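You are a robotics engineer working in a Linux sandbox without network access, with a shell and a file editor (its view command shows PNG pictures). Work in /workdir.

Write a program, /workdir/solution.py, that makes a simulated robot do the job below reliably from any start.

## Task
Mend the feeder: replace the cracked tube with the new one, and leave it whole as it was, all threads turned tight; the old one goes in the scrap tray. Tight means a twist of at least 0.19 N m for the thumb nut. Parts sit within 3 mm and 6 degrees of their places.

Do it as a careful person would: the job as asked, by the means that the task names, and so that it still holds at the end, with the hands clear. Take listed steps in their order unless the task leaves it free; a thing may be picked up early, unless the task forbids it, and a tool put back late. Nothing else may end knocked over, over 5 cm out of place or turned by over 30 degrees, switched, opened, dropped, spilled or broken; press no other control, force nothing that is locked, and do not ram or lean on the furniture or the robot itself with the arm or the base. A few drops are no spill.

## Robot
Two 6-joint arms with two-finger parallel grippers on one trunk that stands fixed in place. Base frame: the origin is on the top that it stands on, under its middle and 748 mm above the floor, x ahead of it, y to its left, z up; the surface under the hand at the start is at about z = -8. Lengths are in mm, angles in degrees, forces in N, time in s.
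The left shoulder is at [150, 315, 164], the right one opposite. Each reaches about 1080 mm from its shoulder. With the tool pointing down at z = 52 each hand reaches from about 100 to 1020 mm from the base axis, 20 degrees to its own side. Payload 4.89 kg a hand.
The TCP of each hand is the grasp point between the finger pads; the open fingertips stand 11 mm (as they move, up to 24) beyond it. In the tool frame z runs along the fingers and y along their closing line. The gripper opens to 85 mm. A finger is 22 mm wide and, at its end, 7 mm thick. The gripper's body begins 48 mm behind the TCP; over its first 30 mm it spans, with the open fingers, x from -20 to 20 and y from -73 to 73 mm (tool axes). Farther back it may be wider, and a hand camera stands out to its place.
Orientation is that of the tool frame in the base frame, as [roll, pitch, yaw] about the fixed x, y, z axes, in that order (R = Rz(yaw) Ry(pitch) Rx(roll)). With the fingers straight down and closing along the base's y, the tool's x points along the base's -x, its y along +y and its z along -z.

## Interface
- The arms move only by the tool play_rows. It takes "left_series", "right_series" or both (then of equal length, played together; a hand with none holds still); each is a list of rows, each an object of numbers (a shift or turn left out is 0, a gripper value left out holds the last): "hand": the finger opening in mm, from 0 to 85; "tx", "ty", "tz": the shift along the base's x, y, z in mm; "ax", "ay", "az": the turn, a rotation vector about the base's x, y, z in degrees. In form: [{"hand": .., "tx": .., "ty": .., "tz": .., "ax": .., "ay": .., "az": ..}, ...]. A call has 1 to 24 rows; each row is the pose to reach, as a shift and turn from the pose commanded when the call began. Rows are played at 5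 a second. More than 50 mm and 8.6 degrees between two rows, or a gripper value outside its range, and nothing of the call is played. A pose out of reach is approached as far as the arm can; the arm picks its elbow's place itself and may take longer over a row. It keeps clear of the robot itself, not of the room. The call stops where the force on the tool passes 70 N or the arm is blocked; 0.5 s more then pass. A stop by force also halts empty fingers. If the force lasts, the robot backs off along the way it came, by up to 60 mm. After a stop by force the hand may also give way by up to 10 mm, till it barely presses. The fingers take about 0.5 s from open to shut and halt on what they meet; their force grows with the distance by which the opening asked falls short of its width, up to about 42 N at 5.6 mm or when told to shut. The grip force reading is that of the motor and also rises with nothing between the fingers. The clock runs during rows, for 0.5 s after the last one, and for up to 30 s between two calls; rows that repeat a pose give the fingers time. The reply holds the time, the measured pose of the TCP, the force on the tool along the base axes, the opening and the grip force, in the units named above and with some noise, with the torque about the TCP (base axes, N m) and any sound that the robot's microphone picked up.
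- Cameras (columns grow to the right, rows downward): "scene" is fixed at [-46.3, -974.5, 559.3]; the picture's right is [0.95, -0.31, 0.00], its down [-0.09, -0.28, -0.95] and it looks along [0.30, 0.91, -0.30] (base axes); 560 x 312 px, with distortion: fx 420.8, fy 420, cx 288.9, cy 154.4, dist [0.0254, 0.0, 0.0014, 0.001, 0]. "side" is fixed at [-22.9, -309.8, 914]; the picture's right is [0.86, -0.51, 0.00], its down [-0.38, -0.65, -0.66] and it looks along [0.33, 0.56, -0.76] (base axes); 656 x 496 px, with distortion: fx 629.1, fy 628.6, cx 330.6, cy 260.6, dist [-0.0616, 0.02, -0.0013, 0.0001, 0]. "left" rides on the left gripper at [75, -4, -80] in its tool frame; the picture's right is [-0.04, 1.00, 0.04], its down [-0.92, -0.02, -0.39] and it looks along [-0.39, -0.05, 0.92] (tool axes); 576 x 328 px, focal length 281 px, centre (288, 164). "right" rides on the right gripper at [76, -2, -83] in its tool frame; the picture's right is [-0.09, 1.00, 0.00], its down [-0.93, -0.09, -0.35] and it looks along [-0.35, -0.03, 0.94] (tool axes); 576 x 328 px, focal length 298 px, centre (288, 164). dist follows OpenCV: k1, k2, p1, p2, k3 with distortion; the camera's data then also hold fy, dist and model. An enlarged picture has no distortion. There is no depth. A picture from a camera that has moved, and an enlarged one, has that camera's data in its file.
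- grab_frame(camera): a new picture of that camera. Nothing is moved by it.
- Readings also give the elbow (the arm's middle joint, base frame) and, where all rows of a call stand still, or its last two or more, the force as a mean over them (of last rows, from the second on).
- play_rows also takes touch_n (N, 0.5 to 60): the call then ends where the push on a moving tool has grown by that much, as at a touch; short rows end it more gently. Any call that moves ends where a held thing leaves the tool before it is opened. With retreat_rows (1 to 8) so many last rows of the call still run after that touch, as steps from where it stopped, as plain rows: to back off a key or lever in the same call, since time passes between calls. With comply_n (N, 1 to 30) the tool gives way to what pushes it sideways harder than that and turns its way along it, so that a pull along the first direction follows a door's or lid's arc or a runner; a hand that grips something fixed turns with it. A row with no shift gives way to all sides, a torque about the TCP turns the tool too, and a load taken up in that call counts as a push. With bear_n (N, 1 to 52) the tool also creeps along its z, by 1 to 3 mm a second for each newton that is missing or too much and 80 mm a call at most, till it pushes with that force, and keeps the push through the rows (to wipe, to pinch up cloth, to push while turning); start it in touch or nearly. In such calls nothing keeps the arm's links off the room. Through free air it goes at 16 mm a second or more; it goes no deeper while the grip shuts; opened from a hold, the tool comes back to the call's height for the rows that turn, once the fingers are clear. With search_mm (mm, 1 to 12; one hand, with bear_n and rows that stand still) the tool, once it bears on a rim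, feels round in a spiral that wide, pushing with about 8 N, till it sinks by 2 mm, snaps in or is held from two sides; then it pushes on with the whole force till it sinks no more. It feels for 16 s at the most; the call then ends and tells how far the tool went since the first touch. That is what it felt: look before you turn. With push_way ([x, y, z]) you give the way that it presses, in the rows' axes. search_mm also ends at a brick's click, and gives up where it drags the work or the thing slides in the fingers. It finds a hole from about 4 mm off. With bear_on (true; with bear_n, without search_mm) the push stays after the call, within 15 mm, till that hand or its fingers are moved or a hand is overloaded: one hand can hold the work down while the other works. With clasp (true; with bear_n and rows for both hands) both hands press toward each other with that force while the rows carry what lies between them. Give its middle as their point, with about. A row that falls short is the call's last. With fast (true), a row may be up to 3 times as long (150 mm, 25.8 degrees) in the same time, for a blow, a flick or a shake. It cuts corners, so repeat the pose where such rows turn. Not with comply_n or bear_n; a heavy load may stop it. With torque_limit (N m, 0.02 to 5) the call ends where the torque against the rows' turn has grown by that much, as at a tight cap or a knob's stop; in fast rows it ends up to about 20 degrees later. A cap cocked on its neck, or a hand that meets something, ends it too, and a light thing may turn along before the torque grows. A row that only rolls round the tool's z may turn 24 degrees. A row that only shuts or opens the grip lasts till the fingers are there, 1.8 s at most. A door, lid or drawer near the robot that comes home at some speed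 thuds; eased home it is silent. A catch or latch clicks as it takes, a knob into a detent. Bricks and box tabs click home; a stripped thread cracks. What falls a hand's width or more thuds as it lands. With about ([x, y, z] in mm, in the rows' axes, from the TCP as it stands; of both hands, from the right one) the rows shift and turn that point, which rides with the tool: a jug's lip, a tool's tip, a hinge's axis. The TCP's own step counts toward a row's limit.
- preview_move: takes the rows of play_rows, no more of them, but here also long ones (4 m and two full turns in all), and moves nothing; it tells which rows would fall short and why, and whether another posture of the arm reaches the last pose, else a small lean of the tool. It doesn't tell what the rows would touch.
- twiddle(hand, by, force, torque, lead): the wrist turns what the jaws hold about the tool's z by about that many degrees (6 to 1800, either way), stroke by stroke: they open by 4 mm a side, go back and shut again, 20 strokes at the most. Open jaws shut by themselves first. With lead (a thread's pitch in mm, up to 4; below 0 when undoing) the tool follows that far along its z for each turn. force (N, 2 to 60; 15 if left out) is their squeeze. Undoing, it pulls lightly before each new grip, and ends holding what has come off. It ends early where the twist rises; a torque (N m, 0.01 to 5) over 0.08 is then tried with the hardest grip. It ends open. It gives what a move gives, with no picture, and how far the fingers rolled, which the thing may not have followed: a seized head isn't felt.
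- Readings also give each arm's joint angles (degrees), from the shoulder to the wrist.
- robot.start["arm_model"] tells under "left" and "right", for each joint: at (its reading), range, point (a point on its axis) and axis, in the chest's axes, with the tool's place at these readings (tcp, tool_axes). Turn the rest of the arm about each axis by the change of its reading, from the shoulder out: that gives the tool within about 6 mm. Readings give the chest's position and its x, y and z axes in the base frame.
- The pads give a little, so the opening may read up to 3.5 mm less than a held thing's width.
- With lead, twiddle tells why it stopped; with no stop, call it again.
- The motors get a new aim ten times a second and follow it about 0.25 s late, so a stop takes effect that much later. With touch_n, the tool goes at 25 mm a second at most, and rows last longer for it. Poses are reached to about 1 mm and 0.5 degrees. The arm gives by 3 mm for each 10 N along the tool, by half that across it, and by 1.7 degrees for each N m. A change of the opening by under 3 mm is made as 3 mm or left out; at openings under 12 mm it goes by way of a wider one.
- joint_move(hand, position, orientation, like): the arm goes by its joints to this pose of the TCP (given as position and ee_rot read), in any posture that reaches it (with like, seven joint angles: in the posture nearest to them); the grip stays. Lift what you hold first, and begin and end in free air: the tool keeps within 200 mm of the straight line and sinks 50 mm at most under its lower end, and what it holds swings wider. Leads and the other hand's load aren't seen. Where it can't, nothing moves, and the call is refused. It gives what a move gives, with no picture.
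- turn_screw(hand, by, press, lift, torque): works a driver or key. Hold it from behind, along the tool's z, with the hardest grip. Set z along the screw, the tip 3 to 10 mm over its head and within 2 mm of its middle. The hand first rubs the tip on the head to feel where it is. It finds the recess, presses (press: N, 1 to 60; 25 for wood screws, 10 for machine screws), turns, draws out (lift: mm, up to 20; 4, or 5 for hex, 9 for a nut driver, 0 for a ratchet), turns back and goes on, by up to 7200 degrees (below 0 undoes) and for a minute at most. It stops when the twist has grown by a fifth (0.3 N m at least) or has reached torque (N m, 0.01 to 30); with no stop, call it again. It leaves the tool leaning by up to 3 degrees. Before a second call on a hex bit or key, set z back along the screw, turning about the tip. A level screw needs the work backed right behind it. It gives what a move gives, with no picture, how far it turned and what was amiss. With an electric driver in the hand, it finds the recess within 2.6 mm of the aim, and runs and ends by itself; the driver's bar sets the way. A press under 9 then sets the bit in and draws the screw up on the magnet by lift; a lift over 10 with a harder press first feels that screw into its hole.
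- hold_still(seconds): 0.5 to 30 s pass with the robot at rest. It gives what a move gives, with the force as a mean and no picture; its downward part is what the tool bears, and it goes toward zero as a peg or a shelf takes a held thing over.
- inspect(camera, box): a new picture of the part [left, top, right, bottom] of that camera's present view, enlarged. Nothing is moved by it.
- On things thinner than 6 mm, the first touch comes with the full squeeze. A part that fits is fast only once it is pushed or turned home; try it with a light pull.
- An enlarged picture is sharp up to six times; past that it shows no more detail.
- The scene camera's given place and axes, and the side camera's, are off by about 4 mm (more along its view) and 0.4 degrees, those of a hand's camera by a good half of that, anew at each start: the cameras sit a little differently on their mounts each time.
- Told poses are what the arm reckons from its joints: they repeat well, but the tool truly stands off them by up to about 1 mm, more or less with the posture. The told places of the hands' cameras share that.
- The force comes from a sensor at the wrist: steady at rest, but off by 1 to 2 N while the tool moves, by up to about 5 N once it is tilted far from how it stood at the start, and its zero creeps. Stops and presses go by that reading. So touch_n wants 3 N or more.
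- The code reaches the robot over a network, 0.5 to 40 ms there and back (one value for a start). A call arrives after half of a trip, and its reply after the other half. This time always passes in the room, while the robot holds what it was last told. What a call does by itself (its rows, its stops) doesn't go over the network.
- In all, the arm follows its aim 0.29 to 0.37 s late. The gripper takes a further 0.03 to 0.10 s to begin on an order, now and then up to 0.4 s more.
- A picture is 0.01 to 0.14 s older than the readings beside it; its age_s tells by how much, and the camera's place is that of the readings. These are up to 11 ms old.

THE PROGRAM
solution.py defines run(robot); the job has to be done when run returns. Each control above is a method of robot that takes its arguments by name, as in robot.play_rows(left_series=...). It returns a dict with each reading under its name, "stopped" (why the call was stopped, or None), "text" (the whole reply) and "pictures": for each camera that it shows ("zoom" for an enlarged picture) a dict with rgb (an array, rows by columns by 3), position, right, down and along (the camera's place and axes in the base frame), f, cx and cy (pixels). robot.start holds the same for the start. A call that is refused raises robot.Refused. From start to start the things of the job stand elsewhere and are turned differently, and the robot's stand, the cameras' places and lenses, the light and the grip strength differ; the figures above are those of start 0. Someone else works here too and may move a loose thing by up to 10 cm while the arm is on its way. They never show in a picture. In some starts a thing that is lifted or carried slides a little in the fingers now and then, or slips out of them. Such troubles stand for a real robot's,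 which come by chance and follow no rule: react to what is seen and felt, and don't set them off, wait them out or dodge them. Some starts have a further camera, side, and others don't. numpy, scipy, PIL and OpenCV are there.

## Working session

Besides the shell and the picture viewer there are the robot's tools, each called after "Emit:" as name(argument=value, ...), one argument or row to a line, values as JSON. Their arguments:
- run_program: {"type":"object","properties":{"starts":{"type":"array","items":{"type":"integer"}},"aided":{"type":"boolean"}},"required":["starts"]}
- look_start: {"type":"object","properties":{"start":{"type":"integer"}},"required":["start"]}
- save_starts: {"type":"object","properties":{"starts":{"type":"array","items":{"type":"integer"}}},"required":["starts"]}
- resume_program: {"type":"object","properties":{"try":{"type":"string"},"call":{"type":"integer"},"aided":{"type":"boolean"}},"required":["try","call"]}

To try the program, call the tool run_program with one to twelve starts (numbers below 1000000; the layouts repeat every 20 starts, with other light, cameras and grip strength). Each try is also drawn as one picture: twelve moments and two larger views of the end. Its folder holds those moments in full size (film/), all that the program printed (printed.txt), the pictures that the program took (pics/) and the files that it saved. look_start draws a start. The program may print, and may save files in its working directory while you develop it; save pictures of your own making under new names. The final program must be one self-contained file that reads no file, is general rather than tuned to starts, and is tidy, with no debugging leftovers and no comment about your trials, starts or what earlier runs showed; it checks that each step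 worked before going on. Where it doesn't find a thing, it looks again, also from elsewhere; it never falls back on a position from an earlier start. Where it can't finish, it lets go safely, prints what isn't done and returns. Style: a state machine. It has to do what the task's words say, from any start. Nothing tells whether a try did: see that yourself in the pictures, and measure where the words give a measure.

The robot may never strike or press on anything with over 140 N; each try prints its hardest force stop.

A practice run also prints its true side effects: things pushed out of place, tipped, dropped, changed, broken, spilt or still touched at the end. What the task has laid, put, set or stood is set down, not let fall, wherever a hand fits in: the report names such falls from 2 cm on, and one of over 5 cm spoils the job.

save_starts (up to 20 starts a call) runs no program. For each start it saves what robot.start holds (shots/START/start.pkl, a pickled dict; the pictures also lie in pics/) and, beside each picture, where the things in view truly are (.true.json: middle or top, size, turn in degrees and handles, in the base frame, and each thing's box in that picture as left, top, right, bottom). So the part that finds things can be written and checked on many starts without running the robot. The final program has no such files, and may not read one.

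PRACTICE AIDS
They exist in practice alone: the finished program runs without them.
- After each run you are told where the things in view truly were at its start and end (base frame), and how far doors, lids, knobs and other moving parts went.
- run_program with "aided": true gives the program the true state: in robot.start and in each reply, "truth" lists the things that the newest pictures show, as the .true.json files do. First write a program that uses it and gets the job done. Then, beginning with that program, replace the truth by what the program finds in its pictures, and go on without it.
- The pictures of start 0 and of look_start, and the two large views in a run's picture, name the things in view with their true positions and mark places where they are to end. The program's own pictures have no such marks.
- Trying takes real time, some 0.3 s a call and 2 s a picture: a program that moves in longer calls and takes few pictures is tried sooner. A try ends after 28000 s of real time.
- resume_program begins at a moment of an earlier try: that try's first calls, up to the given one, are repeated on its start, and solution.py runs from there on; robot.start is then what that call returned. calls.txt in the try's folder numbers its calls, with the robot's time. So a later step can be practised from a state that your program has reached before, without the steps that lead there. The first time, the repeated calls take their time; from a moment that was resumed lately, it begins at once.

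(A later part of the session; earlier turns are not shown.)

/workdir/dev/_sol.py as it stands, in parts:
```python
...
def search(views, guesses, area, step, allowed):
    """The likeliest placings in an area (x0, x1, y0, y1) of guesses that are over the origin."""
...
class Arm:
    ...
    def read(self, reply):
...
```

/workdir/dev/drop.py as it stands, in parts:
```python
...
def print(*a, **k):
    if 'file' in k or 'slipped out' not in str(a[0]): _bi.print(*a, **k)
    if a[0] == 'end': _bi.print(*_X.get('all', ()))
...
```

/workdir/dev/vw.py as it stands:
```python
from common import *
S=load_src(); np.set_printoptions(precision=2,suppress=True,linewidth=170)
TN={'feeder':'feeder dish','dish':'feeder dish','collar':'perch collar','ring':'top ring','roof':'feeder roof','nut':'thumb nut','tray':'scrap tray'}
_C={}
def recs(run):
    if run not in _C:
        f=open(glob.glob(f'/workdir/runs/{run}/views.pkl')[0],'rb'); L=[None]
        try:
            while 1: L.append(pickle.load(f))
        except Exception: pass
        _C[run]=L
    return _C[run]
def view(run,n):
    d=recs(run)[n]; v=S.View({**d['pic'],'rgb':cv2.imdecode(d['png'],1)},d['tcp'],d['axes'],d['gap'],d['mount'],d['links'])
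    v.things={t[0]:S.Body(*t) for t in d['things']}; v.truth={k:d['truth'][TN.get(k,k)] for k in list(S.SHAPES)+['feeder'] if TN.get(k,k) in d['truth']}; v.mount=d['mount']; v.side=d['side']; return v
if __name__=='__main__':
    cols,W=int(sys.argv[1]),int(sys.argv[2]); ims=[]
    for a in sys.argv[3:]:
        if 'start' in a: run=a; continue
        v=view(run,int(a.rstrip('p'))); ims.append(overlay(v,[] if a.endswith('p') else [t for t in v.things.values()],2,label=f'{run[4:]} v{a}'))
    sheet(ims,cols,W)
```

```bash
cd /workdir/runs; sed -n 92,135p 020_start14/log.txt | sed 's/  */ /g' | cut -c1-170; echo ...; sed -n 158,200p 020_start14/log.txt | sed 's/  */ /g' | cut -c1-170
```

```text
 r#88 t125 l roll<regrip n14 [ 320.3 81.1 200.5 -198.2 0.2] g38.4/0 F[-0.2 0.1 0.7] M0.03 
 r#89 t126 l regrip<unscrew n1 [ 320.3 81.1 200.5 -197.9 0.2] g38.4/0 F[-0.1 0.2 0.7] M0.04 
 r#90 t127 l set_gap<grip n2 [ 320.4 81.3 200.5 -197.9 0.2] g26.5/52 F[0.3 0.1 0. ] M0.00 
 r#91 t130 l roll<turn_nut n14 [320.2 81. 201.1 129.8 0.2] g26.5/52 F[ 0.4 -0.2 -0.2] M-0.01 
 r#92 t131 l nudge<threaded n2 [320.4 80.9 203.6 129.6 0.2] g26.5/53 F[ 0.4 -0.4 -1.2] M-0.02 
 r#93 t132 l nudge<threaded n2 [320.6 80.7 201.2 129.6 0.2] g26.5/53 F[ 0.4 -0.2 1. ] M0.00 
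STATE lift nut #93 t132
 r#94 t133 l feel<lift n2 [320.4 81. 208.9 129.6 0.2] g26.5/53 F[-0.1 -0.1 -1.3] M-0.03 
DROP ('nut', 'put_aside') up h37
 !! play_shifts Trouble('the part slipped out of the fingers')
 !! lift Trouble('the part slipped out of the fingers')
STATE recover nut #96 t135
STATE review nut #96 t135
 r#97 t140 l travel<withdraw n18 [309.6 229.9 669.8 -0.1 -12.1] g85.1/0 F[ 0.1 0.5 -0.7] M0.00 
 r#98 t142 r man_lookouts<look_from_above n7 [ 310.8 -230.6 669.7 0.3 -18.3] g85.1/0 F[ 0.4 -0.1 0.4] M0.01 
 sight v21 0.81 feeder mid [320.6 81.2 85.7] lean 0.0 yaw -74 moved [ 1.7 -2.2 0. ] TRUE [320.0, 81.0, 86.0] yaw -74.0 tilt 0
 sight v22 0.81 feeder mid [321.7 85.3 85.7] lean 0.0 yaw -74 moved [2.8 1.8 0. ] TRUE [320.0, 81.0, 86.0] yaw -74.0 tilt 0
 sight v23 0.88 tray mid [335.4 335.2 6.8] lean 0.0 yaw 16 moved [-1.4 1.5 0. ] 
 sight v24 0.95 new tube mid [251.5 -92.5 22.7] lean 0.0 yaw 0 moved [-0.9 -1.3 -0. ] TRUE [251.0, -93.0, 23.0] yaw 100.0 tilt 0
 r#103 t144 r employ<found_on_rod n7 [ 59.6 -199.8 679.8 40. -0.1] g85.1/0 F[ 0.9 0.2 -0.2] M-0.01 
 r#105 t148 l travel<circle_feeder n15 [329.7 166.1 157.3 -97.6 39.9] g85.1/0 F[-1.2 2.2 2.3] M0.26 
 r#107 t151 l travel<circle_feeder n13 [236.4 94.6 196.9 -7.4 40. ] g85.1/0 F[-2. -0.4 1.5] M0.07 
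 r#108 t152 l travel<circle_feeder n1 [236.5 94.4 157.5 -7.5 40. ] g85.1/0 F[-2.6 -0.6 2.2] M0.08 
 found_on_rod v27 True nut mid [320.4 81. 187.9] lean 0.0 yaw 0 TRUE [320.0, 81.0, 189.0] yaw 89.0 tilt 0
STATE choose nut #109 t152
 plan left nut (array([320.4, 81. , 200.1, -10. , 0. ]), array([385. , 200. , -8.3]), -10)
STATE pick nut #109 t152
 r#110 t154 l travel<pick n3 [236.4 94.3 270.4 -7.5 40.1] g48.3/0 F[-2.5 -0.6 1.5] M0.08 
 r#111 t158 l travel<pick n20 [ 301.3 84.5 269.9 -154.3 9.2] g48.3/0 F[-0.1 0.4 0.1] M0.01 
 r#112 t160 l travel<pick n6 [ 320.8 80.9 269.9 -198.4 -0.1] g48.3/0 F[-0.5 -0.2 -0.2] M-0.02 
 sight v28 0.93 nut mid [320.5 80.6 187.9] lean 0.0 yaw 0 moved [ 0.1 -0.4 0. ] TRUE [320.0, 81.0, 189.0] yaw 89.0 tilt 0
 r#114 t164 l feel<pick n14 [ 320.2 80.9 200.6 -198.2 -0.1] g48.3/0 F[ 0.2 -0.5 0.4] M-0.01 
 r#115 t165 l set_gap<grip n2 [ 320.2 81. 200.7 -198.3 -0.1] g26.0/70 F[-0.5 0.6 2.5] M-0.02 
STATE loosen nut #115 t165
 r#116 t166 l nudge<bear n2 [ 320.2 81. 200.7 -198.3 -0.1] g26.0/71 F[-1.5 1.4 7.5] M-0.02 
 r#117 t167 l roll<turn_nut n1 [ 320.4 80.7 200.7 -193.1 -0.2] g26.0/71 F[-0.3 0.6 6.9] M-0.51 
 r#118 t167 l roll<turn_nut n1 [ 320.8 80.2 200.9 -187.2 -0.1] g26.0/72 F[1.6 0.6 6.8] M-0.50 
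 r#119 t168 l roll<turn_nut n1 [ 320.6 80. 200.8 -181. -0.3] g26.0/72 F[1.6 0.2 6.9] M-0.51 
 r#120 t169 l roll<turn_nut n1 [ 320.6 80.3 200.7 -175. -0.2] g26.0/72 F[ 0.8 -0.9 6.7] M-0.50 
 r#121 t170 l nudge<bear n2 [ 320.6 80.3 200.7 -175. -0.2] g26.0/72 F[-1.3 1.6 7.2] M-0.49 
 r#122 t171 l roll<turn_nut n1 [ 320.9 79.7 200.7 -169.4 -0.3] g26.0/72 F[-1. 1.5 9.5] M-0.57 
 r#123 t172 l roll<turn_nut n1 [ 320.7 80.1 200.6 -162.9 -0.2] g26.0/73 F[-0.7 0.1 7. ] M-0.55 
 r#124 t172 l roll<turn_nut n1 [ 320.7 79.6 200.2 -157. -0.3] g26.0/73 F[-0.4 0.5 7.2] M-0.51 
 r#125 t173 l roll<turn_nut n1 [ 320.7 80.4 200.3 -151.1 -0.2] g26.0/74 F[-0.6 1.6 7.3] M-0.53 
...
 r#148 t192 l roll<turn_nut n1 [320.9 79.8 197.5 -30.9 0.3] g26.0/72 F[-0.3 1.3 8.4] M-0.54 
 r#149 t192 l roll<turn_nut n1 [320.8 80.4 197.2 -25. 0. ] g26.0/74 F[-0.6 0.6 6.5] M-0.53 
 r#150 t194 l nudge<bear n2 [320.8 80.4 197.2 -24.9 -0. ] g26.0/73 F[-0.5 1.8 8.9] M-0.49 
 r#151 t194 l roll<turn_nut n1 [321. 80. 197.1 -19. 0.1] g26.0/74 F[-0.2 0.7 8.1] M-0.56 
 !! loosen Trouble('the nut does not come loose')
STATE recover nut #151 t194
 r#152 t195 l nudge<bear n2 [320.6 80.3 197.1 -18.5 0.1] g26.0/74 F[ 2.8 -0.4 0.5] M-0.29 
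 r#153 t196 l nudge<bear n2 [320.6 80.3 197.1 -18.5 0.1] g26.0/74 F[ 0.7 0.3 -0.2] M-0.25 
 r#154 t197 l nudge<threaded n2 [321.1 81. 200.5 -18.1 0.1] g26.0/74 F[-0.4 -0.5 -0.5] M0.00 
 r#155 t198 l nudge<threaded n2 [321. 81. 197.1 -18.1 -0. ] g26.0/73 F[-1.1 -0.1 0.3] M-0.02 
STATE lift nut #155 t198
 r#156 t199 l feel<lift n2 [321. 80.8 205. -18.1 -0. ] g26.0/74 F[ 0. 0.6 -1.7] M0.00 
 r#157 t200 l lift<free_hand n2 [320.9 80.9 224.2 -18.1 0.1] g26.0/74 F[-0.2 0.8 -1.7] M-0.02 
 plan left nut (array([320.9, 80.9, 224.2, -18.1, 0.1]), array([385. , 200. , -8.3]), -18)
STATE put_aside nut #157 t200
 r#158 t202 l travel<carry_over n5 [385. 199.9 224.3 -18.1 -0. ] g26.0/72 F[ 0.1 -0.2 -1.2] M0.01 
 r#159 t204 l travel<carry_over n5 [385.4 200.5 89.8 -18.1 0.1] g26.0/72 F[-0.1 0.5 -0.6] M0.01 
 gauge v29 nut mid [385.9 200.5 80.7] lean 0.4 yaw -180 change(tool) [-0.8 0.2 -3.6] TRUE [386.0, 200.0, 82.0] yaw -140.0 tilt 1
 r#161 t204 l set_down<put_aside n1 [384.8 200.6 86.1 -18.1 -0. ] g26.0/72 F[ 0.1 0.7 -0.9] M0.02 
 r#162 t208 l feel<set_down n17 [384.1 200.3 15.5 -17.6 0.4] g26.0/72 F[0. 0.3 0.7] M0.01 stopped in row 16 (left hand): the force 
 r#163 t209 l set_gap<let_go n2 [384. 200.3 15.4 -17.6 0.4] g48.8/0 F[ 0. 0.6 -0.3] M0.02 
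 r#164 t211 l release<set_down n4 [384.1 200.5 85.3 -17.6 0.5] g48.8/0 F[ 0.3 0.2 -1.1] M0.00 
 r#165 t212 l free_hand<recover n5 [383.8 200.4 155.4 -17.6 0.5] g48.8/0 F[ 0. 0.5 -1. ] M0.00 
STATE review nut #165 t212
 r#166 t216 l travel<withdraw n14 [309.8 229.9 669.8 -0.4 -12. ] g84.9/0 F[ 0.1 0.9 -0.7] M0.01 
 r#167 t218 r man_lookouts<look_from_above n7 [ 309.9 -230.6 670.3 -0.1 -18.3] g85.1/0 F[-0.6 -0.4 0.3] M-0.01 
 sight v30 0.80 feeder mid [319.6 83.9 85.7] lean 0.0 yaw -74 moved [0.6 0.4 0. ] TRUE [321.0, 81.0, 86.0] yaw 52.0 tilt 0
 sight v31 0.82 feeder mid [319.7 83.9 85.7] lean 0.0 yaw -74 moved [0.8 0.5 0. ] TRUE [321.0, 81.0, 86.0] yaw 52.0 tilt 0
 sight v32 0.82 feeder mid [321. 80.9 85.7] lean 0.0 yaw -74 moved [ 2.1 -2.5 0. ] TRUE [321.0, 81.0, 86.0] yaw 52.0 tilt 0
 sight v33 0.91 tray mid [333.1 335.7 6.8] lean 0.0 yaw 16 moved [-3.7 2. 0. ] 
 sight v34 1.02 new tube mid [249.5 -91.5 22.7] lean 0.0 yaw 0 moved [-2.9 -0.3 -0. ] TRUE [251.0, -93.0, 23.0] yaw 100.0 tilt 0
 sight v35 0.89 nut mid [382.2 203.2 7.1] lean 0.0 yaw -179 moved [-2.4 3. 0. ] TRUE [384.0, 200.0, 7.0] yaw -139.0 tilt 0
STATE choose nut #173 t218
 plan left roof (array([318.9, 83.4, 175.2, 0. , 0. ]), array([160. , 150. , -8.3]), 0)
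 r#174 t221 r employ<choose n7 [ 59.7 -200.4 680.1 40. 0.1] g85.1/0 F[ 0.2 0.3 -0.4] M0.01 
STATE calibrate roof #174 t221
 r#176 t225 l travel<circle_feeder n19 [ 318.5 83.7 311.3 -142.8 -0.2] g84.9/0 F[ 0. 0.9 -0.6] M-0.02 
 r#178 t228 l travel<circle_feeder n9 [330. 166.1 157. -97.3 40. ] g84.9/0 F[-1.7 2.6 1.9] M0.30 
 r#180 t231 l travel<circle_feeder n12 [236.5 94.2 196.9 -7.3 39.9] g84.9/0 F[-1.9 0.2 1.1] M0.04 
 r#181 t231 l travel<circle_feeder n1 [236.2 94.8 157.6 -7.4 39.9] g84.9/0 F[-2.2 -0.2 1.6] M0.08 
 r#183 t234 l travel<circle_feeder n9 [319.4 83.6 312. 37.7 -0.2] g84.9/0 F[-0.4 0.5 -0.9] M-0.02 
 register [(36, 0.82), (37, 0.84), (38, 0.74), (39, 0.79), (40, 0.87)] [320.7 80.3 -8. ] 1.102 [[0.67, -1.51, -1.0, 0.1, 0.18, 0.21]] TRUE [321.0, 81.0, 86.0] yaw 52.0 ti
STATE choose roof #184 t234
```

```bash
cd /workdir/runs; sed -n 214,252p 020_start8/log.txt | sed 's/  */ /g' | cut -c1-190; echo; sed -n 285,300p 020_start8/log.txt | sed 's/  */ /g' | cut -c1-190; echo; head -14 020_start14/log.txt | sed 's/  */ /g' | cut -c1-190; head -14 020_start63/log.txt | sed 's/  */ /g' | cut -c1-190
```

```text
STATE lift roof #197 t276
 r#198 t277 l feel<lift n2 [252.1 154.1 181.8 -90. -0. ] g25.6/46 F[ 0.1 0.5 -1.6] M-0.01 
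DROP ('roof', 'put_aside') up h13
 !! play_shifts Trouble('the part slipped out of the fingers')
 !! lift Trouble('the part slipped out of the fingers')
STATE recover roof #200 t279
 r#201 t281 l free_hand<recover n5 [251.7 154.3 262.1 -90. -0.1] g45.4/0 F[-0.1 0.5 -0.7] M-0.02 
STATE review roof #201 t281
 r#202 t284 l travel<withdraw n13 [310.5 229.8 669.7 -0. -16.8] g85.1/0 F[-0.6 0.6 -1.4] M0.01 
 r#203 t286 r man_lookouts<look_from_above n7 [ 309.7 -230.9 669.8 0.1 -11.5] g85.1/0 F[-0.1 0.2 0.6] M0.01 
 sight v37 0.35 feeder mid [252. 154. 86.7] lean 0.0 yaw 76 moved [-0.1 -0.5 0. ] TRUE [252.0, 154.0, 87.0] yaw -103.0 tilt 0
 sight v38 0.38 feeder mid [252. 154.6 86.7] lean 0.0 yaw 76 moved [-0.1 0.1 0. ] TRUE [252.0, 154.0, 87.0] yaw -103.0 tilt 0
 register [(39, 0.21), (40, 0.16)] [264.2 217.5 -4.7] 1.127 [[-0.04, 0.08, -0.13, -0.02, -0.03, 0.01], [0.05, -0.14, 0.11, 0.06, 0.02, 0.02]] TRUE [252.0, 154.0, 87.0] yaw -103.0 tilt 0
 register [(39, 0.22), (40, 0.19)] [366.3 502.5 -2.7] 1.062 [[0.17, -0.39, 1.0, 0.23, 0.08, -0.01], [-0.25, 0.45, -0.64, -0.15, -0.09, -0.03]] TRUE [252.0, 154.0, 87.0] yaw -103.0 tilt 0
 register [(39, 0.19), (40, 0.1)] [241.9 232.2 -4.7] 1.04 [[-0.07, 0.01, -0.16, -0.04, -0.05, 0.01], [0.14, -0.02, 0.17, 0.01, 0.05, 0.0]] TRUE [252.0, 154.0, 87.0] yaw -103.0 tilt 0
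 register [(39, 0.22), (40, 0.04)] [214.2 102.4 -4.3] 1.036 [[0.05, -0.05, -0.02, 0.02, 0.04, 0.01], [-0.13, 0.11, 0.02, -0.04, -0.03, -0.02]] TRUE [252.0, 154.0, 87.0] yaw -103.0 tilt 0
 r#208 t289 l man_lookouts<seek n4 [349.5 359.6 629.7 0.3 -22.2] g85.1/0 F[-0.1 0.8 -1.3] M0.03 
 r#209 t290 r man_lookouts<seek n4 [ 349.6 -100. 630. 0.3 -16.6] g85.1/0 F[ 0.4 -0.3 0.6] M-0.01 
 register [(41, 0.39), (42, 0.16)] [239.7 214. -7.2] 0.962 [[0.16, 0.42, -0.39, -0.14, 0.05, -0.04], [-0.07, -0.34, -0.29, 0.09, 0.0, 0.02]] TRUE [252.0, 154.0, 87.0] yaw -103.0 tilt 0
 register [(41, 0.12), (42, 0.12)] [232. 97.8 -3.5] 1.053 [[-0.45, -0.23, 0.09, 0.07, -0.11, 0.05], [0.41, 0.16, 0.23, -0.05, 0.14, 0.03]] TRUE [252.0, 154.0, 87.0] yaw -103.0 tilt 0
 register [(41, 0.22), (42, 0.16)] [375.6 498.9 -5. ] 1.099 [[0.28, 0.14, 0.05, -0.03, 0.07, -0.08], [-0.27, -0.26, -0.23, 0.04, -0.04, 0.04]] TRUE [252.0, 154.0, 87.0] yaw -103.0 tilt 0
 register [(41, 0.24), (42, 0.16)] [539.2 244.3 -2.7] 1.024 [[0.66, -0.4, 1.15, 0.18, 0.22, -0.02], [-0.86, 0.54, -1.04, -0.1, -0.28, -0.14]] TRUE [252.0, 154.0, 87.0] yaw -103.0 tilt 0
 r#212 t293 r man_lookouts<seek n7 [ 349.3 -360.1 630.1 0.2 -16.6] g85.1/0 F[0.4 0.1 0.4] M0.00 
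 r#213 t295 l man_lookouts<seek n7 [349.8 108.1 628.6 -0.1 -21.8] g85.1/0 F[ 0.3 1.5 -1.7] M0.07 
 register [(43, 0.0), (44, 0.24)] [370.1 501. -4.9] 1.09 [[0.0, 0.0, 0.0, 0.0, 0.0, 0.0], [0.09, 0.12, -0.02, -0.03, -0.03, -0.03]] TRUE [252.0, 154.0, 87.0] yaw -103.0 tilt 0
 register [(43, 0.14), (44, 0.01)] [216.9 101.4 -2.6] 1.058 [[-0.03, -0.35, 0.5, 0.13, -0.01, 0.02], [0.01, 0.45, -0.02, -0.12, 0.01, -0.03]] TRUE [252.0, 154.0, 87.0] yaw -103.0 tilt 0
 register [(43, 0.22), (44, 0.15)] [209.9 414.1 -5.4] 1.065 [[0.12, 0.09, -0.07, -0.03, 0.03, -0.04], [-0.02, -0.01, -0.1, -0.0, -0.03, 0.0]] TRUE [252.0, 154.0, 87.0] yaw -103.0 tilt 0
 register [(43, 0.2), (44, 0.14)] [255.9 -32.1 -1.6] 1.063 [[0.28, -0.51, 0.83, 0.16, 0.12, -0.0], [-0.37, 0.51, -0.21, -0.12, -0.08, -0.06]] TRUE [252.0, 154.0, 87.0] yaw -103.0 tilt 0
 r#216 t298 l man_lookouts<seek n4 [310.3 229.5 669.6 0. -2. ] g85.1/0 F[ 0.5 0. -0.7] M-0.01 
 r#217 t299 r man_lookouts<seek n4 [ 309.4 -229.5 670.3 0.2 3.8] g85.1/0 F[0.5 0.4 0.3] M-0.03 
 register [(45, 0.21), (46, 0.16)] [246.3 228.3 -3.6] 1.037 [[-0.36, -0.2, 0.24, 0.06, -0.11, 0.06], [0.29, 0.03, 0.07, -0.01, 0.09, 0.0]] TRUE [252.0, 154.0, 87.0] yaw -103.0 tilt 0
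 register [(45, 0.26), (46, 0.2)] [367.2 502.5 -2.4] 1.073 [[-0.14, -0.41, 0.8, 0.21, -0.02, 0.06], [0.14, 0.48, -0.26, -0.14, 0.03, -0.05]] TRUE [252.0, 154.0, 87.0] yaw -103.0 tilt 0
 register [(45, 0.22), (46, 0.19)] [256.5 -14.2 -4.4] 1.049 [[-0.24, -0.08, 0.26, 0.04, -0.06, 0.02], [0.28, 0.01, -0.17, 0.0, 0.06, 0.03]] TRUE [252.0, 154.0, 87.0] yaw -103.0 tilt 0
 register [(45, 0.37), (46, 0.37)] [160.6 -27.3 -4.3] 1.019 [[-0.16, -0.01, -0.03, -0.0, -0.05, 0.02], [0.18, 0.14, 0.12, -0.04, 0.05, 0.02]] TRUE [252.0, 154.0, 87.0] yaw -103.0 tilt 0
 r#220 t301 r man_lookouts<seek n3 [ 309.9 -229.5 670. 0.2 -11.2] g85.1/0 F[0.9 0. 0.6] M0.01 
 r#221 t302 l man_lookouts<seek n2 [309.6 230.6 670.6 0.1 -16.8] g85.1/0 F[-0.3 0.6 -1.6] M0.02 
 !! seek Trouble('the feeder is nowhere to be seen')
 !! review Trouble('the feeder is nowhere to be seen')
STATE recover roof #221 t302

 sight v58 0.34 feeder mid [250.9 146.2 86.7] lean 0.0 yaw 76 moved [-1.2 -8.4 0. ] TRUE [252.0, 154.0, 87.0] yaw -103.0 tilt 0
 register [(59, 0.23), (60, 0.16)] [262.2 218.7 -2.8] 1.076 [[-0.04, -0.31, 0.49, 0.13, 0.0, 0.03], [-0.06, 0.21, -0.11, -0.05, -0.02, -0.01]] TRUE [252.0, 154.0, 87.0] yaw -103.0 tilt 0
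 register [(59, 0.23), (60, 0.19)] [367.2 502.8 -2.6] 1.067 [[0.2, -0.39, 1.15, 0.25, 0.1, -0.02], [-0.24, 0.44, -0.74, -0.15, -0.13, -0.03]] TRUE [252.0, 154.0, 87.0] yaw -103.0 tilt 0
 register [(59, 0.16), (60, 0.09)] [239. 226.3 -4.9] 1.069 [[-0.12, 0.07, -0.16, -0.05, -0.03, 0.02], [0.09, -0.16, 0.07, 0.05, 0.04, 0.02]] TRUE [252.0, 154.0, 87.0] yaw -103.0 tilt 0
 register [(59, 0.22), (60, 0.2)] [255.4 -24.7 -3.4] 1.043 [[-0.01, -0.22, -0.04, 0.07, -0.01, 0.02], [-0.05, 0.24, 0.3, -0.06, 0.0, -0.02]] TRUE [252.0, 154.0, 87.0] yaw -103.0 tilt 0
 r#244 t320 l man_lookouts<seek n4 [349.8 360.4 630.2 -0.1 -21.9] g85.1/0 F[ 0.2 0.5 -1.2] M0.00 
 r#245 t322 r man_lookouts<seek n4 [349.6 -99.6 630.1 -0. -16.5] g85.1/0 F[ 0.6 -0.2 0. ] M0.00 
 register [(61, 0.19), (62, 0.16)] [238.1 216. -4.3] 1.02 [[-0.05, -0.06, -0.21, 0.01, -0.02, 0.01], [-0.03, 0.07, 0.2, -0.02, -0.01, -0.01]] TRUE [252.0, 154.0, 87.0] yaw -103.0 tilt 0
 register [(61, 0.18), (62, 0.1)] [216.6 107.3 -5.3] 1.055 [[0.13, 0.05, -0.01, -0.01, 0.05, -0.01], [-0.07, -0.18, -0.18, 0.06, -0.02, 0.01]] TRUE [252.0, 154.0, 87.0] yaw -103.0 tilt 0
 register [(61, 0.22), (62, 0.16)] [367.7 503. -1.6] 1.081 [[0.19, -0.51, 1.15, 0.24, 0.1, 0.01], [-0.27, 0.56, -0.51, -0.16, -0.03, -0.06]] TRUE [252.0, 154.0, 87.0] yaw -103.0 tilt 0
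 register [(61, 0.17), (62, 0.23)] [258. -17.8 -5.3] 1.037 [[0.23, 0.17, -0.15, -0.06, 0.01, -0.02], [-0.12, -0.09, -0.02, 0.03, -0.03, -0.01]] TRUE [252.0, 154.0, 87.0] yaw -103.0 tilt 0
 r#248 t325 r man_lookouts<seek n7 [ 350. -359.9 630.3 -0.1 -16.6] g85.1/0 F[0. 0.6 0.2] M0.03 
 r#249 t327 l man_lookouts<seek n7 [349.5 110.3 628.9 -0.3 -21.7] g85.1/0 F[ 0.4 0.9 -1.6] M0.02 
 !! seek Trouble('the left arm fell short of its goal')
 !! review Trouble('the left arm fell short of its goal')
STATE recover roof #249 t327

STATE start None #0 t0
 r#1 t1 r start<start n2 [535.8 -6.6 430. -0. 0.1] g85.1/0 F[ 0.3 -0.3 0. ] M0.01 
 r#2 t2 l start<start n2 [581.8 529.3 429.7 0. 0.1] g85.1/0 F[-0.1 0.2 -0.3] M-0.02 
 r#3 t5 r man_lookouts<start n10 [ 309.7 -229.9 669.4 0.3 -17.9] g85.1/0 F[ 0. -0.7 0.2] M-0.01 
 r#4 t8 l man_lookouts<start n12 [309.3 230.3 669.8 -0.1 -12.1] g85.1/0 F[ 0.1 0.9 -0.2] M0.03 
 register [(1, 0.84), (2, 0.84)] [319.3 85.3 -2.6] 1.098 [[-0.42, 0.52, -0.82, -0.25, -0.15, -0.03], [0.49, -0.42, 0.08, 0.18, 0.06, 0.08]] TRUE [319.0, 84.0, 86.0] yaw -74.0 tilt 0
 found feeder mid [319.3 85.3 100.5] lean 0.0 yaw 0 1.098 TRUE [319.0, 84.0, 86.0] yaw -74.0 tilt 0
 found leaflet mid [497. 142. 139.4] lean 0.0 yaw 9 1.083 
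 found tray mid [336.7 333.7 12.5] lean 0.0 yaw 16 1.118 
 sight v9 1.04 new tube mid [252.4 -91.2 28.3] lean 0.0 yaw 0 moved [ 0.4 -3.2 0. ] TRUE [251.0, -93.0, 23.0] yaw 100.0 tilt 0
 found new tube mid [252.4 -91.2 28.3] lean 0.0 yaw 0 1.098 TRUE [251.0, -93.0, 23.0] yaw 100.0 tilt 0
 r#14 t16 l man_lookouts<start n4 [349.8 360.9 629.9 0. -17.4] g85.1/0 F[ 0. 0.4 -0.2] M0.01 
 r#15 t18 r man_lookouts<start n4 [ 342.9 -121.9 635.2 -0.2 -22.1] g85.1/0 F[-0.6 -1.2 0.1] M-0.03 
STATE recover None #15 t18
STATE start None #0 t0
 r#1 t1 r start<start n3 [ 532. -405.8 430.4 0. 0.1] g85.1/0 F[ 0.1 0.1 -0.6] M0.01 
 r#2 t2 l start<start n2 [448.4 31.4 430. 0. 0.1] g85.1/0 F[ 0.1 -0.4 -0.1] M-0.03 
 r#3 t5 l man_lookouts<start n9 [310.3 229.7 670. 0.2 -15.1] g85.1/0 F[-0.7 0.2 0.4] M0.01 
 r#4 t7 r man_lookouts<start n10 [ 309.8 -230.2 669.7 0.2 -19.9] g85.1/0 F[ 0.5 0.4 -0.3] M0.05 
 register [(1, 0.83), (2, 0.81)] [ 350.1 -130.2 1. ] 1.026 [[0.02, -0.11, 1.09, -0.01, -0.03, -0.01], [-0.16, 0.19, -0.89, 0.08, -0.11, -0.02]] TRUE [349.0, -131.0, 87.0] yaw -58.0 tilt 0
 found feeder mid [ 350.1 -130.2 97.3] lean 0.0 yaw 0 1.026 TRUE [349.0, -131.0, 87.0] yaw -58.0 tilt 0
 found leaflet mid [ 503. -157.5 140.4] lean 0.0 yaw -10 1.064 
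 found tray mid [349.4 152.9 14.5] lean 0.0 yaw 7 1.007 
 sight v9 0.80 new tube mid [ 390.8 -273.4 29.8] lean 0.0 yaw 0 moved [-1.2 2.6 0. ] TRUE [390.0, -275.0, 28.0] yaw 86.0 tilt 0
 found new tube mid [ 390.8 -273.4 29.8] lean 0.0 yaw 0 1.026 TRUE [390.0, -275.0, 28.0] yaw 86.0 tilt 0
 r#14 t17 l man_lookouts<start n4 [349.8 360.6 629.5 0.2 -20.4] g85.1/0 F[-1. 0.9 0.2] M0.07 
 r#15 t18 r man_lookouts<start n4 [ 336.1 -143.4 641.1 -0.1 -23.4] g85.1/0 F[ 0.4 0.5 -0.5] M0.04 
STATE recover None #15 t18
```

```bash
cd /workdir; tail -22 solution.py; cat runs/020_start63/calls.txt | sed -n 12,18p | cut -c1-600; cat dev/mock.py; cat dev/common.py
```

```text
                    f(**{side + '_series': [dict(zip(('ax', 'ay', 'az'), map(float, a * i / 8))) for i in range(1, 9)]})
                rep = dict(f(**{side + '_series': [{'hand': min(85.0, g + 20)}, {}, {}]})); rep[side + '_finger_gap'] = g - 9
                _log(f"DROP {key} {how} h{h:.0f}"); _X.setdefault('all', []).append(f"{key[0][:5]}/{key[1][0]}/{how}{h:.0f}")
                return rep
        return f(**kw)
    return call
_Robot.__getattr__ = _ga
import builtins as _bi
def print(*a, **k):
    if 'file' in k or 'slipped out' not in str(a[0]): _bi.print(*a, **k)
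    if a[0] == 'end': _bi.print(*_X.get('all', ()))
MOST_TROUBLES = 24
SEED=0
def CHOICE(rng,name,errand):
    if errand=='put_aside' and name in ('nut','short tube') : return rng.choice(['tip','tip','up'])
    return rng.choice(['up','down','no'])
_st=Job.start
def start(j):
    r=_st(j)
    for sh in VIEW_SHIFTS+VIEW_SHIFTS[:1]: j.scout.man_lookouts(sh)
    return r
Job.start=start
12 14.8 s inspect
13 15.5 s inspect
14 17.0 s play_rows
15 18.2 s play_rows
16 19.5 s play_rows
17 20.9 s play_rows
18 20.9 s inspect
from common import *
import time,sys
S=load_src(); np.set_printoptions(precision=0,suppress=True,linewidth=200)
class Rb:
    class Refused(Exception): pass
def play_shifts(a,shifts,gap=None,**o):
    sh=np.array(shifts,float); assert len(sh)<=24
    a.aim,a.aim_axes=a.aim+sh[-1,:3],S.turn(sh[-1,3:])@a.aim_axes
    g=a.gap if gap is None else gap
    if sys._getframe(3).f_code.co_name=='grip': g=sys._getframe(3).f_locals['width']
    a.read({a.side+'_'+k:v for k,v in dict(position=a.aim,ee_rot=S.Rotation.from_matrix(a.aim_axes).as_euler('xyz',degrees=True),finger_gap=g,finger_force=42,contact_force=[0,0,0],moment=[0,0,0]).items()})
    a.robot.t+=0.5+0.2*len(sh)
S.Arm.play_shifts=play_shifts
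def feel(a,goal,step=5,force=6):
    c=sys._getframe(1).f_code.co_name
    up=15 if c=='set_down' else (13 if J.name=='nut' else 6) if step==3 else 0
    a.move(S.raised(goal,up),step); return up>0
S.Arm.feel=feel
S.Scout.view=lambda *a:None
def discover(sc):
    T=R.T; z=T['feeder dish']['foot_top_z'][0]; k=T['feeder dish']['size'][2]/171; L=T['leaflet']; y=T['scrap tray_top']
    j=lambda:np.r_[rng.uniform(-1,1,2)*JIT,0]
    sc.things.update(feeder=S.standing('feeder',[*T['feeder dish']['centre'][:2],z],0,k,S.FOUND_ORDER),
      leaflet=S.standing('leaflet',np.r_[L['centre'][:2],z]-S.heading(np.array(L['yaw']+90))*L['size'][1]/2,L['yaw']+90,L['size'][0]/414),
      tray=S.standing('tray',[*y['top'][:2],z],y['yaw'],y['size'][0]/108))
    sc.things['new tube']=S.standing('new tube',[*T['new tube']['centre'][:2],z],0,k); sc.room.table=z
    if JIT:
        n=rng.choice(['feeder','tray','new tube'])
        for _ in range(100):
            t=sc.things[n].moved(j())
            if sc.room.bareness(t.at[None],[n])[0]>t.shape.radius*t.scale+15: sc.things[n]=t; break
S.Scout.discover=discover
S.Scout.closely=lambda s,t,*a:(1,t); S.Scout.align_cameras=lambda s:None; S.Job.confirm=lambda j,n:None
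S.sight=lambda v,t,*a:(1,S.replace(t,axes=S.turn([0,0,R.yaw])) if t.name=='collar' and t.at[2]>30 else t)
S.best_match=lambda v,g,*a:(1,g[0]); S.register=lambda v,c,f,r:(R.note.append(f'cal{len(v)}') or f,[np.zeros(6)]); S.support=lambda v,t,*a:1-(t.name=='collar')*abs(S.wrap(t.yaw-R.yaw,180))
S.Job.gauge=lambda j:None; S.Job.inspect_feeder=lambda j:True
def spin(j):
    P=np.tile(j.arm.pose,(36,1)); P[:,3]=S.YAWS; P=j.arm.unwound(P); c=j.room.clearance(j.arm,P,40,skip=['nut'])
    c=c[np.abs(j.arm.posture(P)[2])<164].min()
    if c<10: R.note.append(f'SPIN{c:.0f}')
def unscrew(j): spin(j); j.turn_nut(j.arm.roll_left(j.arm.pose,1)); return j.lift
def screw(j): spin(j); j.tight=True; return j.leave_mounted
S.Job.loosen=unscrew; S.Job.screw=screw
tr=S.Room.transfer
def transfer(room,arm,part,*a):
    p=tr(room,arm,part,*a)
    if p: R.plans.append((arm.side,p))
    if V: print('  ',arm.side,part.name,p and (p.grip,p.place,round(p.yaw)))
    R.note.append(arm.side[0]+('' if p else '-'+part.name[:3])); return p
S.Room.transfer=transfer
def terms(room,arm,poses,gap,skip,held=None):
    (near,middle,far),_,roll,slack=arm.posture(poses)
    hand=S.carried(S.gripper_balls(gap),poses); links=np.concatenate([near[:,3:],middle,far],1)
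    other=next(o for o in room.arms if o is not arm); al=np.concatenate([links,hand],1)
    d={t.name[0].upper() if t.name in('feeder','leaflet','tray') else 'p':(t.distance(al[...,:3])-al[...,3]).min(1) for t in room.others(*skip)}
    d.update(g=np.minimum(room.gaps(hand,skip).min(1),room.gaps(links,skip).min(1)-8)+8.1,j=3*slack+4,r=3*(168-np.abs(roll))+3.9,m=S.ball_gap(al,S.MAST[None])-15,o=S.ball_gap(al,other.balls(other.park)[None])-15,s=S.ball_gap(np.concatenate([far[:,4:],hand],1),near)-15)
    return d
def why(j,part,P=None):
    room=j.room; top=j.rod_top+50
    for arm in j.arms:
        P=arm.unwound(S.grip_poses(S.replace(part,name='short tube') if part.name=='collar' else part)); out=[]
        for st in (P,S.backed_off(P),P+np.maximum(top-P[:,2:3],70)*[0,0,1,0,0]):
            d=terms(room,arm,st,S.opening(part),[part.name]); k=list(d); v=np.array([d[q] for q in k]); c=room.clearance(arm,st,S.opening(part),skip=[part.name])
            out.append(''.join('.' if c[i]>=4 else k[v[:,i].argmin()] for i in range(len(P))))
        print('    ',arm.side[0],part.name[:3],part.at,round(part.yaw),' '.join(out))
IM=[]
sc0=S.Job.scrap
def draw(j):
    im=np.full((330,560,3),255,np.uint8); q=lambda p:(int(300-p[1]/2),int(280-p[0]/2))
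    G=S.grid(560-2*np.arange(330),600-2*np.arange(560),[0]); im[(j.room.bareness(G,[])<1).reshape(330,560)]=200
    for t in j.room.others('leaflet','tray'):
        cv2.circle(im,q(t.at),int(t.shape.radius*t.scale/2),(0,120,0)); cv2.putText(im,t.name[:3],q(t.at),0,.4,(0,0,0))
    for side,p in R.plans:
        for a,y in((p.grip,p.grip[3]),(p.place,p.yaw)): p.grip[4] and cv2.line(im,q(a),q(a[:3]-150*S.heading(y)),(0,0,255) if side=='right' else (255,0,0))
    IM.append((im,str(s)))
def scrap(j): draw(j); return sc0(j)
S.Job.scrap=scrap
def stop(j):
    draw(j)
    if W and not j.held: why(j,j.part); j.errand==j.mount and why(j,j.feeder.seat_of(j.name))
S.Job.recover=stop
W='w' in sys.argv and not sys.argv.remove('w')
JIT=float(sys.argv[1]); ss=[int(a) for a in sys.argv[2:]] or range(20); V=len(ss)==1
for s in ss:
    rng=np.random.default_rng(s); R=Rb(); R.start=start(s%20); R.T=truth(s%20); R.t=0; R.note=[]; R.plans=[]; t=time.time(); R.yaw=rng.uniform(0,180) if JIT else R.T['feeder dish']['yaw']
    J=j=S.Job(R); j.run()
    print(s,'sim',round(R.t),'cpu',round(time.time()-t),' '.join(R.note),flush=True)
sheet(IM,4,480)
import json,glob,pickle,numpy as np
def truth(s):
    T={}
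    for f in glob.glob(f'/workdir/shots/{s}/pics/*.true.json'):
        for t in json.load(open(f))['things']:
            T[t['name']+('_top' if 'top' in t else '')]=t
    return T
def start(s): return pickle.load(open(f'/workdir/shots/{s}/start.pkl','rb'))
import cv2,types,sys
def load_src(upto='z'):
    m=types.ModuleType('sol'); sys.modules['sol']=m
    src=''.join(open(f).read() for f in sorted(glob.glob('/workdir/dev/src/*.py')) if f.split('/')[-1][0]<=upto)
    open('/workdir/dev/_sol.py','w').write(src)
    exec(compile(src,'/workdir/dev/_sol.py','exec'),m.__dict__); return m
def overlay(v,things,k=2,others=(),crop=None,label=''):
    im=cv2.resize((v.rgb*255).astype(np.uint8),None,fx=k,fy=k,interpolation=cv2.INTER_CUBIC)[...,::-1].copy()
    allp=[]
    for i,t in enumerate(things):
        _,px,_=v.edges_of(t,[*others,*things[:i],*things[i+1:]])
        for p in px: cv2.circle(im,tuple(np.round(((p+.5)*k-.5)*16).astype(int)),12,(255,0,255),-1,cv2.LINE_AA,4)
        allp+=list(px)
    if crop and allp:
        a=np.array(allp); c=(a.min(0)+a.max(0))/2*k; h=(a.max(0)-a.min(0)).max()*k/2+crop
        im=cv2.getRectSubPix(im,(int(2*h),int(2*h)),tuple(map(float,c)))
    im=im[::-1,::-1].copy()
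    return im,label
def sheet(ims,cols,W,out='/workdir/dev/t.png'):
    o=[]
    for im,lab in ims:
        im=cv2.resize(im,(W,int(im.shape[0]*W/im.shape[1])),interpolation=cv2.INTER_AREA if W<im.shape[1] else cv2.INTER_CUBIC)
        cv2.putText(im,lab,(3,14),0,0.45,(0,0,0),3);cv2.putText(im,lab,(3,14),0,0.45,(0,255,255),1); o.append(im)
    H=max(i.shape[0] for i in o)
    o=[np.vstack([i,np.zeros((H-i.shape[0],W,3),np.uint8)]) for i in o]
    while len(o)%cols: o.append(np.zeros((H,W,3),np.uint8))
    cv2.imwrite(out,np.vstack([np.hstack(o[i:i+cols]) for i in range(0,len(o),cols)]))
```

```bash
cd /workdir/runs; sed -n 705,735p 020_start11/log.txt | sed 's/  */ /g' | cut -c1-170; grep -c "did not close\|is not where it was" 01[0-5]*/printed.txt 020*/printed.txt | grep -v ":0"
```

```text
STATE pick roof #575 t810
 r#576 t812 r travel<pick n6 [ 357.6 -225.2 116.3 80. 0.3] g47.5/0 F[0.4 0. 1.1] M0.01 
 sight v176 0.93 roof mid [ 358.8 -226.5 17.9] lean 0.0 yaw 0 moved [ 0.3 -1.1 0. ] TRUE [358.0, -226.0, 18.0] yaw -145.0 tilt 0
 r#578 t816 r feel<pick n14 [ 358.7 -226.6 46.1 80.1 0.1] g47.5/0 F[-0.2 0. 0.5] M0.02 
 r#579 t817 r set_gap<grip n2 [ 358.7 -226.5 46. 80.1 0.1] g11.5/0 F[0.4 0. 0. ] M-0.01 
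 r#580 t818 r set_gap<take_hold n2 [ 358.6 -226.5 46. 80.1 0.1] g47.5/0 F[0.3 0.2 0. ] M-0.01 
 !! pick Trouble('the fingers did not close on the roof')
STATE recover roof #580 t818
 r#581 t820 r free_hand<recover n5 [ 357.9 -226.9 115.9 80.1 0.1] g47.5/0 F[ 0.1 -0.3 -0.5] M-0.04 
STATE review roof #581 t820
 r#582 t824 r travel<withdraw n14 [ 309.6 -230.6 670.2 -0.1 -11.8] g85.3/0 F[ 0. -0.4 -0.5] M-0.05 
 r#583 t826 l man_lookouts<look_from_above n7 [310.9 230.9 669.7 0. -16. ] g85.3/0 F[ 0.3 -0.3 0. ] M-0.02 
 sight v177 0.84 feeder mid [347. -64.3 88.3] lean 0.0 yaw 38 moved [-0. 0.5 0. ] TRUE [347.0, -65.0, 88.0] yaw -143.0 tilt 0
 sight v178 0.80 feeder mid [348.5 -66.9 88.3] lean 0.0 yaw 38 moved [ 1.5 -2.1 0. ] TRUE [347.0, -65.0, 88.0] yaw -143.0 tilt 0
 sight v179 0.96 tray mid [277.4 198. 11.9] lean 0.0 yaw 18 moved [-4.2 -4.2 0. ] 
 sight v180 0.94 nut mid [209.5 -74.4 12.3] lean 0.0 yaw 150 moved [-0.2 0.6 0. ] TRUE [210.0, -75.0, 12.0] yaw 176.0 tilt 0
 sight v181 0.14 roof mid [ 371.4 -230.8 17.9] lean 0.0 yaw 0 moved [12.6 -4.3 0. ] TRUE [417.0, -217.0, 18.0] yaw -145.0 tilt 0
 sight v182 0.14 roof mid [ 371.4 -213.5 17.9] lean 0.0 yaw 0 moved [12.6 13. 0. ] TRUE [417.0, -217.0, 18.0] yaw -145.0 tilt 0
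 sight v183 0.93 cracked tube mid [281.1 194.3 31.8] lean 0.0 yaw -2 moved [-0.1 -0.6 0. ] TRUE [282.0, 194.0, 31.0] yaw -141.0 tilt 0
 exam v187 0.85 roof mid [ 416.1 -215.8 17.9] lean 0.0 yaw 0 TRUE [417.0, -217.0, 18.0] yaw -145.0 tilt 0
 found roof mid [ 416.1 -215.8 17.9] lean 0.0 yaw 0 1.067 TRUE [417.0, -217.0, 18.0] yaw -145.0 tilt 0
STATE choose roof #594 t826
 plan right roof None
 plan left roof None
 plan right roof None
 plan left roof None
 plan right roof None
 plan left roof None
 !! choose Trouble('neither arm has room to move the roof')
STATE recover roof #594 t826
STATE review roof #594 t826
010_start12/printed.txt:1
010_start6/printed.txt:9
011_start40/printed.txt:2
011_start41/printed.txt:10
011_start44/printed.txt:9
011_start46/printed.txt:1
011_start47/printed.txt:1
013_start44/printed.txt:1
013_start50/printed.txt:1
013_start51/printed.txt:1
013_start54/printed.txt:1
013_start55/printed.txt:1
014_start13/printed.txt:2
014_start3/printed.txt:1
014_start5/printed.txt:5
015_start60/printed.txt:1
015_start61/printed.txt:1
015_start62/printed.txt:1
015_start63/printed.txt:1
015_start65/printed.txt:1
015_start66/printed.txt:1
020_start11/printed.txt:1
```

```bash
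cd /workdir/runs; ls 020_start11 020_start11/film; grep -h "did not close\|is not where it was" 01[0-5]*/printed.txt 020*/printed.txt | sort | uniq -c
```

```text
020_start11:
calls.txt
film
film.png
log.txt
pics
printed.txt
solution.py
views.pkl

020_start11/film:
00_0s.png
01_37s.png
02_66s.png
03_105s.png
04_151s.png
05_191s.png
06_265s.png
07_331s.png
08_464s.png
09_639s.png
10_709s.png
11_830s.png
     10 mount: the feeder is not where it was
      1 pick: the collar is not where it was
      3 pick: the cracked tube is not where it was
      4 pick: the fingers did not close on the collar
      4 pick: the fingers did not close on the cracked tube
      2 pick: the fingers did not close on the new tube
      3 pick: the fingers did not close on the nut
      1 pick: the fingers did not close on the roof
      2 pick: the fingers did not close on the short tube
      5 pick: the new tube is not where it was
     18 pick: the nut is not where it was
```

```bash
cd /workdir/dev; cat > mv.py <<'E'
from vw import *
import re
RAD={'feeder dish':72.5,'perch collar':40,'top ring':26,'feeder roof':52,'thumb nut':12,'new tube':23.6,'cracked tube':23.6,'short tube':23.6}
for f in sorted(glob.glob('/workdir/runs/01[135]*/printed.txt')+glob.glob('/workdir/runs/020*/printed.txt')):
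    t=open(f).read(); m=re.search(r'pick: the (?:fingers did not close on the (.*)|(.*) is not where)',t)
    if not m: continue
    n=m.group(1) or m.group(2); tn=TN.get(n,n); run=f.split('/')[-2]
    try: L=recs(run)[1:]
    except Exception: continue
    last={}; 
    for d in L:
        T=d['truth']
        if tn in T and tn in last:
            a,b=np.array(last[tn]['centre']),np.array(T[tn]['centre'])
            if abs(a[2]-b[2])<3 and 15<np.hypot(*(a-b)[:2])<110 and b[2]<45 and (d['gap']>80 or True) and np.hypot(*(d['tcp']-b)[:2])>15:
                o={k:np.hypot(*(np.array(v['centre'])-b)[:2])-1.06*(RAD[k]+RAD[tn]) for k,v in {**last,**T}.items() if k in RAD and k!=tn and (v['centre'][2]<50 or k=='feeder dish')}
                k=min(o,key=o.get); print(run,n,a,b,round(np.hypot(*(a-b)[:2])),'yaw',last[tn]['yaw'],T[tn]['yaw'],k,round(o[k]))
        last.update(T)
    recs.__globals__['_C'].clear()
E
python mv.py
```

```text
011_start44 nut [361.  24.  14.] [393.  68.  14.] 54 yaw -30.0 -25.0 feeder dish 71
011_start46 collar [ 359. -201.   10.] [ 292. -236.   10.] 76 yaw -92.0 -91.0 top ring 116
013_start44 nut [362.  25.  14.] [408.  76.  14.] 69 yaw -27.0 -26.0 feeder dish 85
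013_start50 nut [310. 225.  10.] [349. 285.  10.] 72 yaw -50.0 -58.0 feeder dish 75
013_start51 new tube [ 246. -275.   27.] [ 271. -323.   27.] 54 yaw -136.0 -137.0 thumb nut 101
013_start51 new tube [ 273. -328.   27.] [ 289. -357.   27.] 33 yaw -137.0 -138.0 thumb nut 126
013_start54 new tube [251. -93.  23.] [ 216. -181.   23.] 95 yaw 100.0 107.0 perch collar 52
013_start55 new tube [229. -25.  20.] [290.  30.  20.] 82 yaw 68.0 67.0 thumb nut 7
020_start11 roof [ 358. -226.   18.] [ 417. -217.   18.] 60 yaw -145.0 -145.0 feeder dish 35
```

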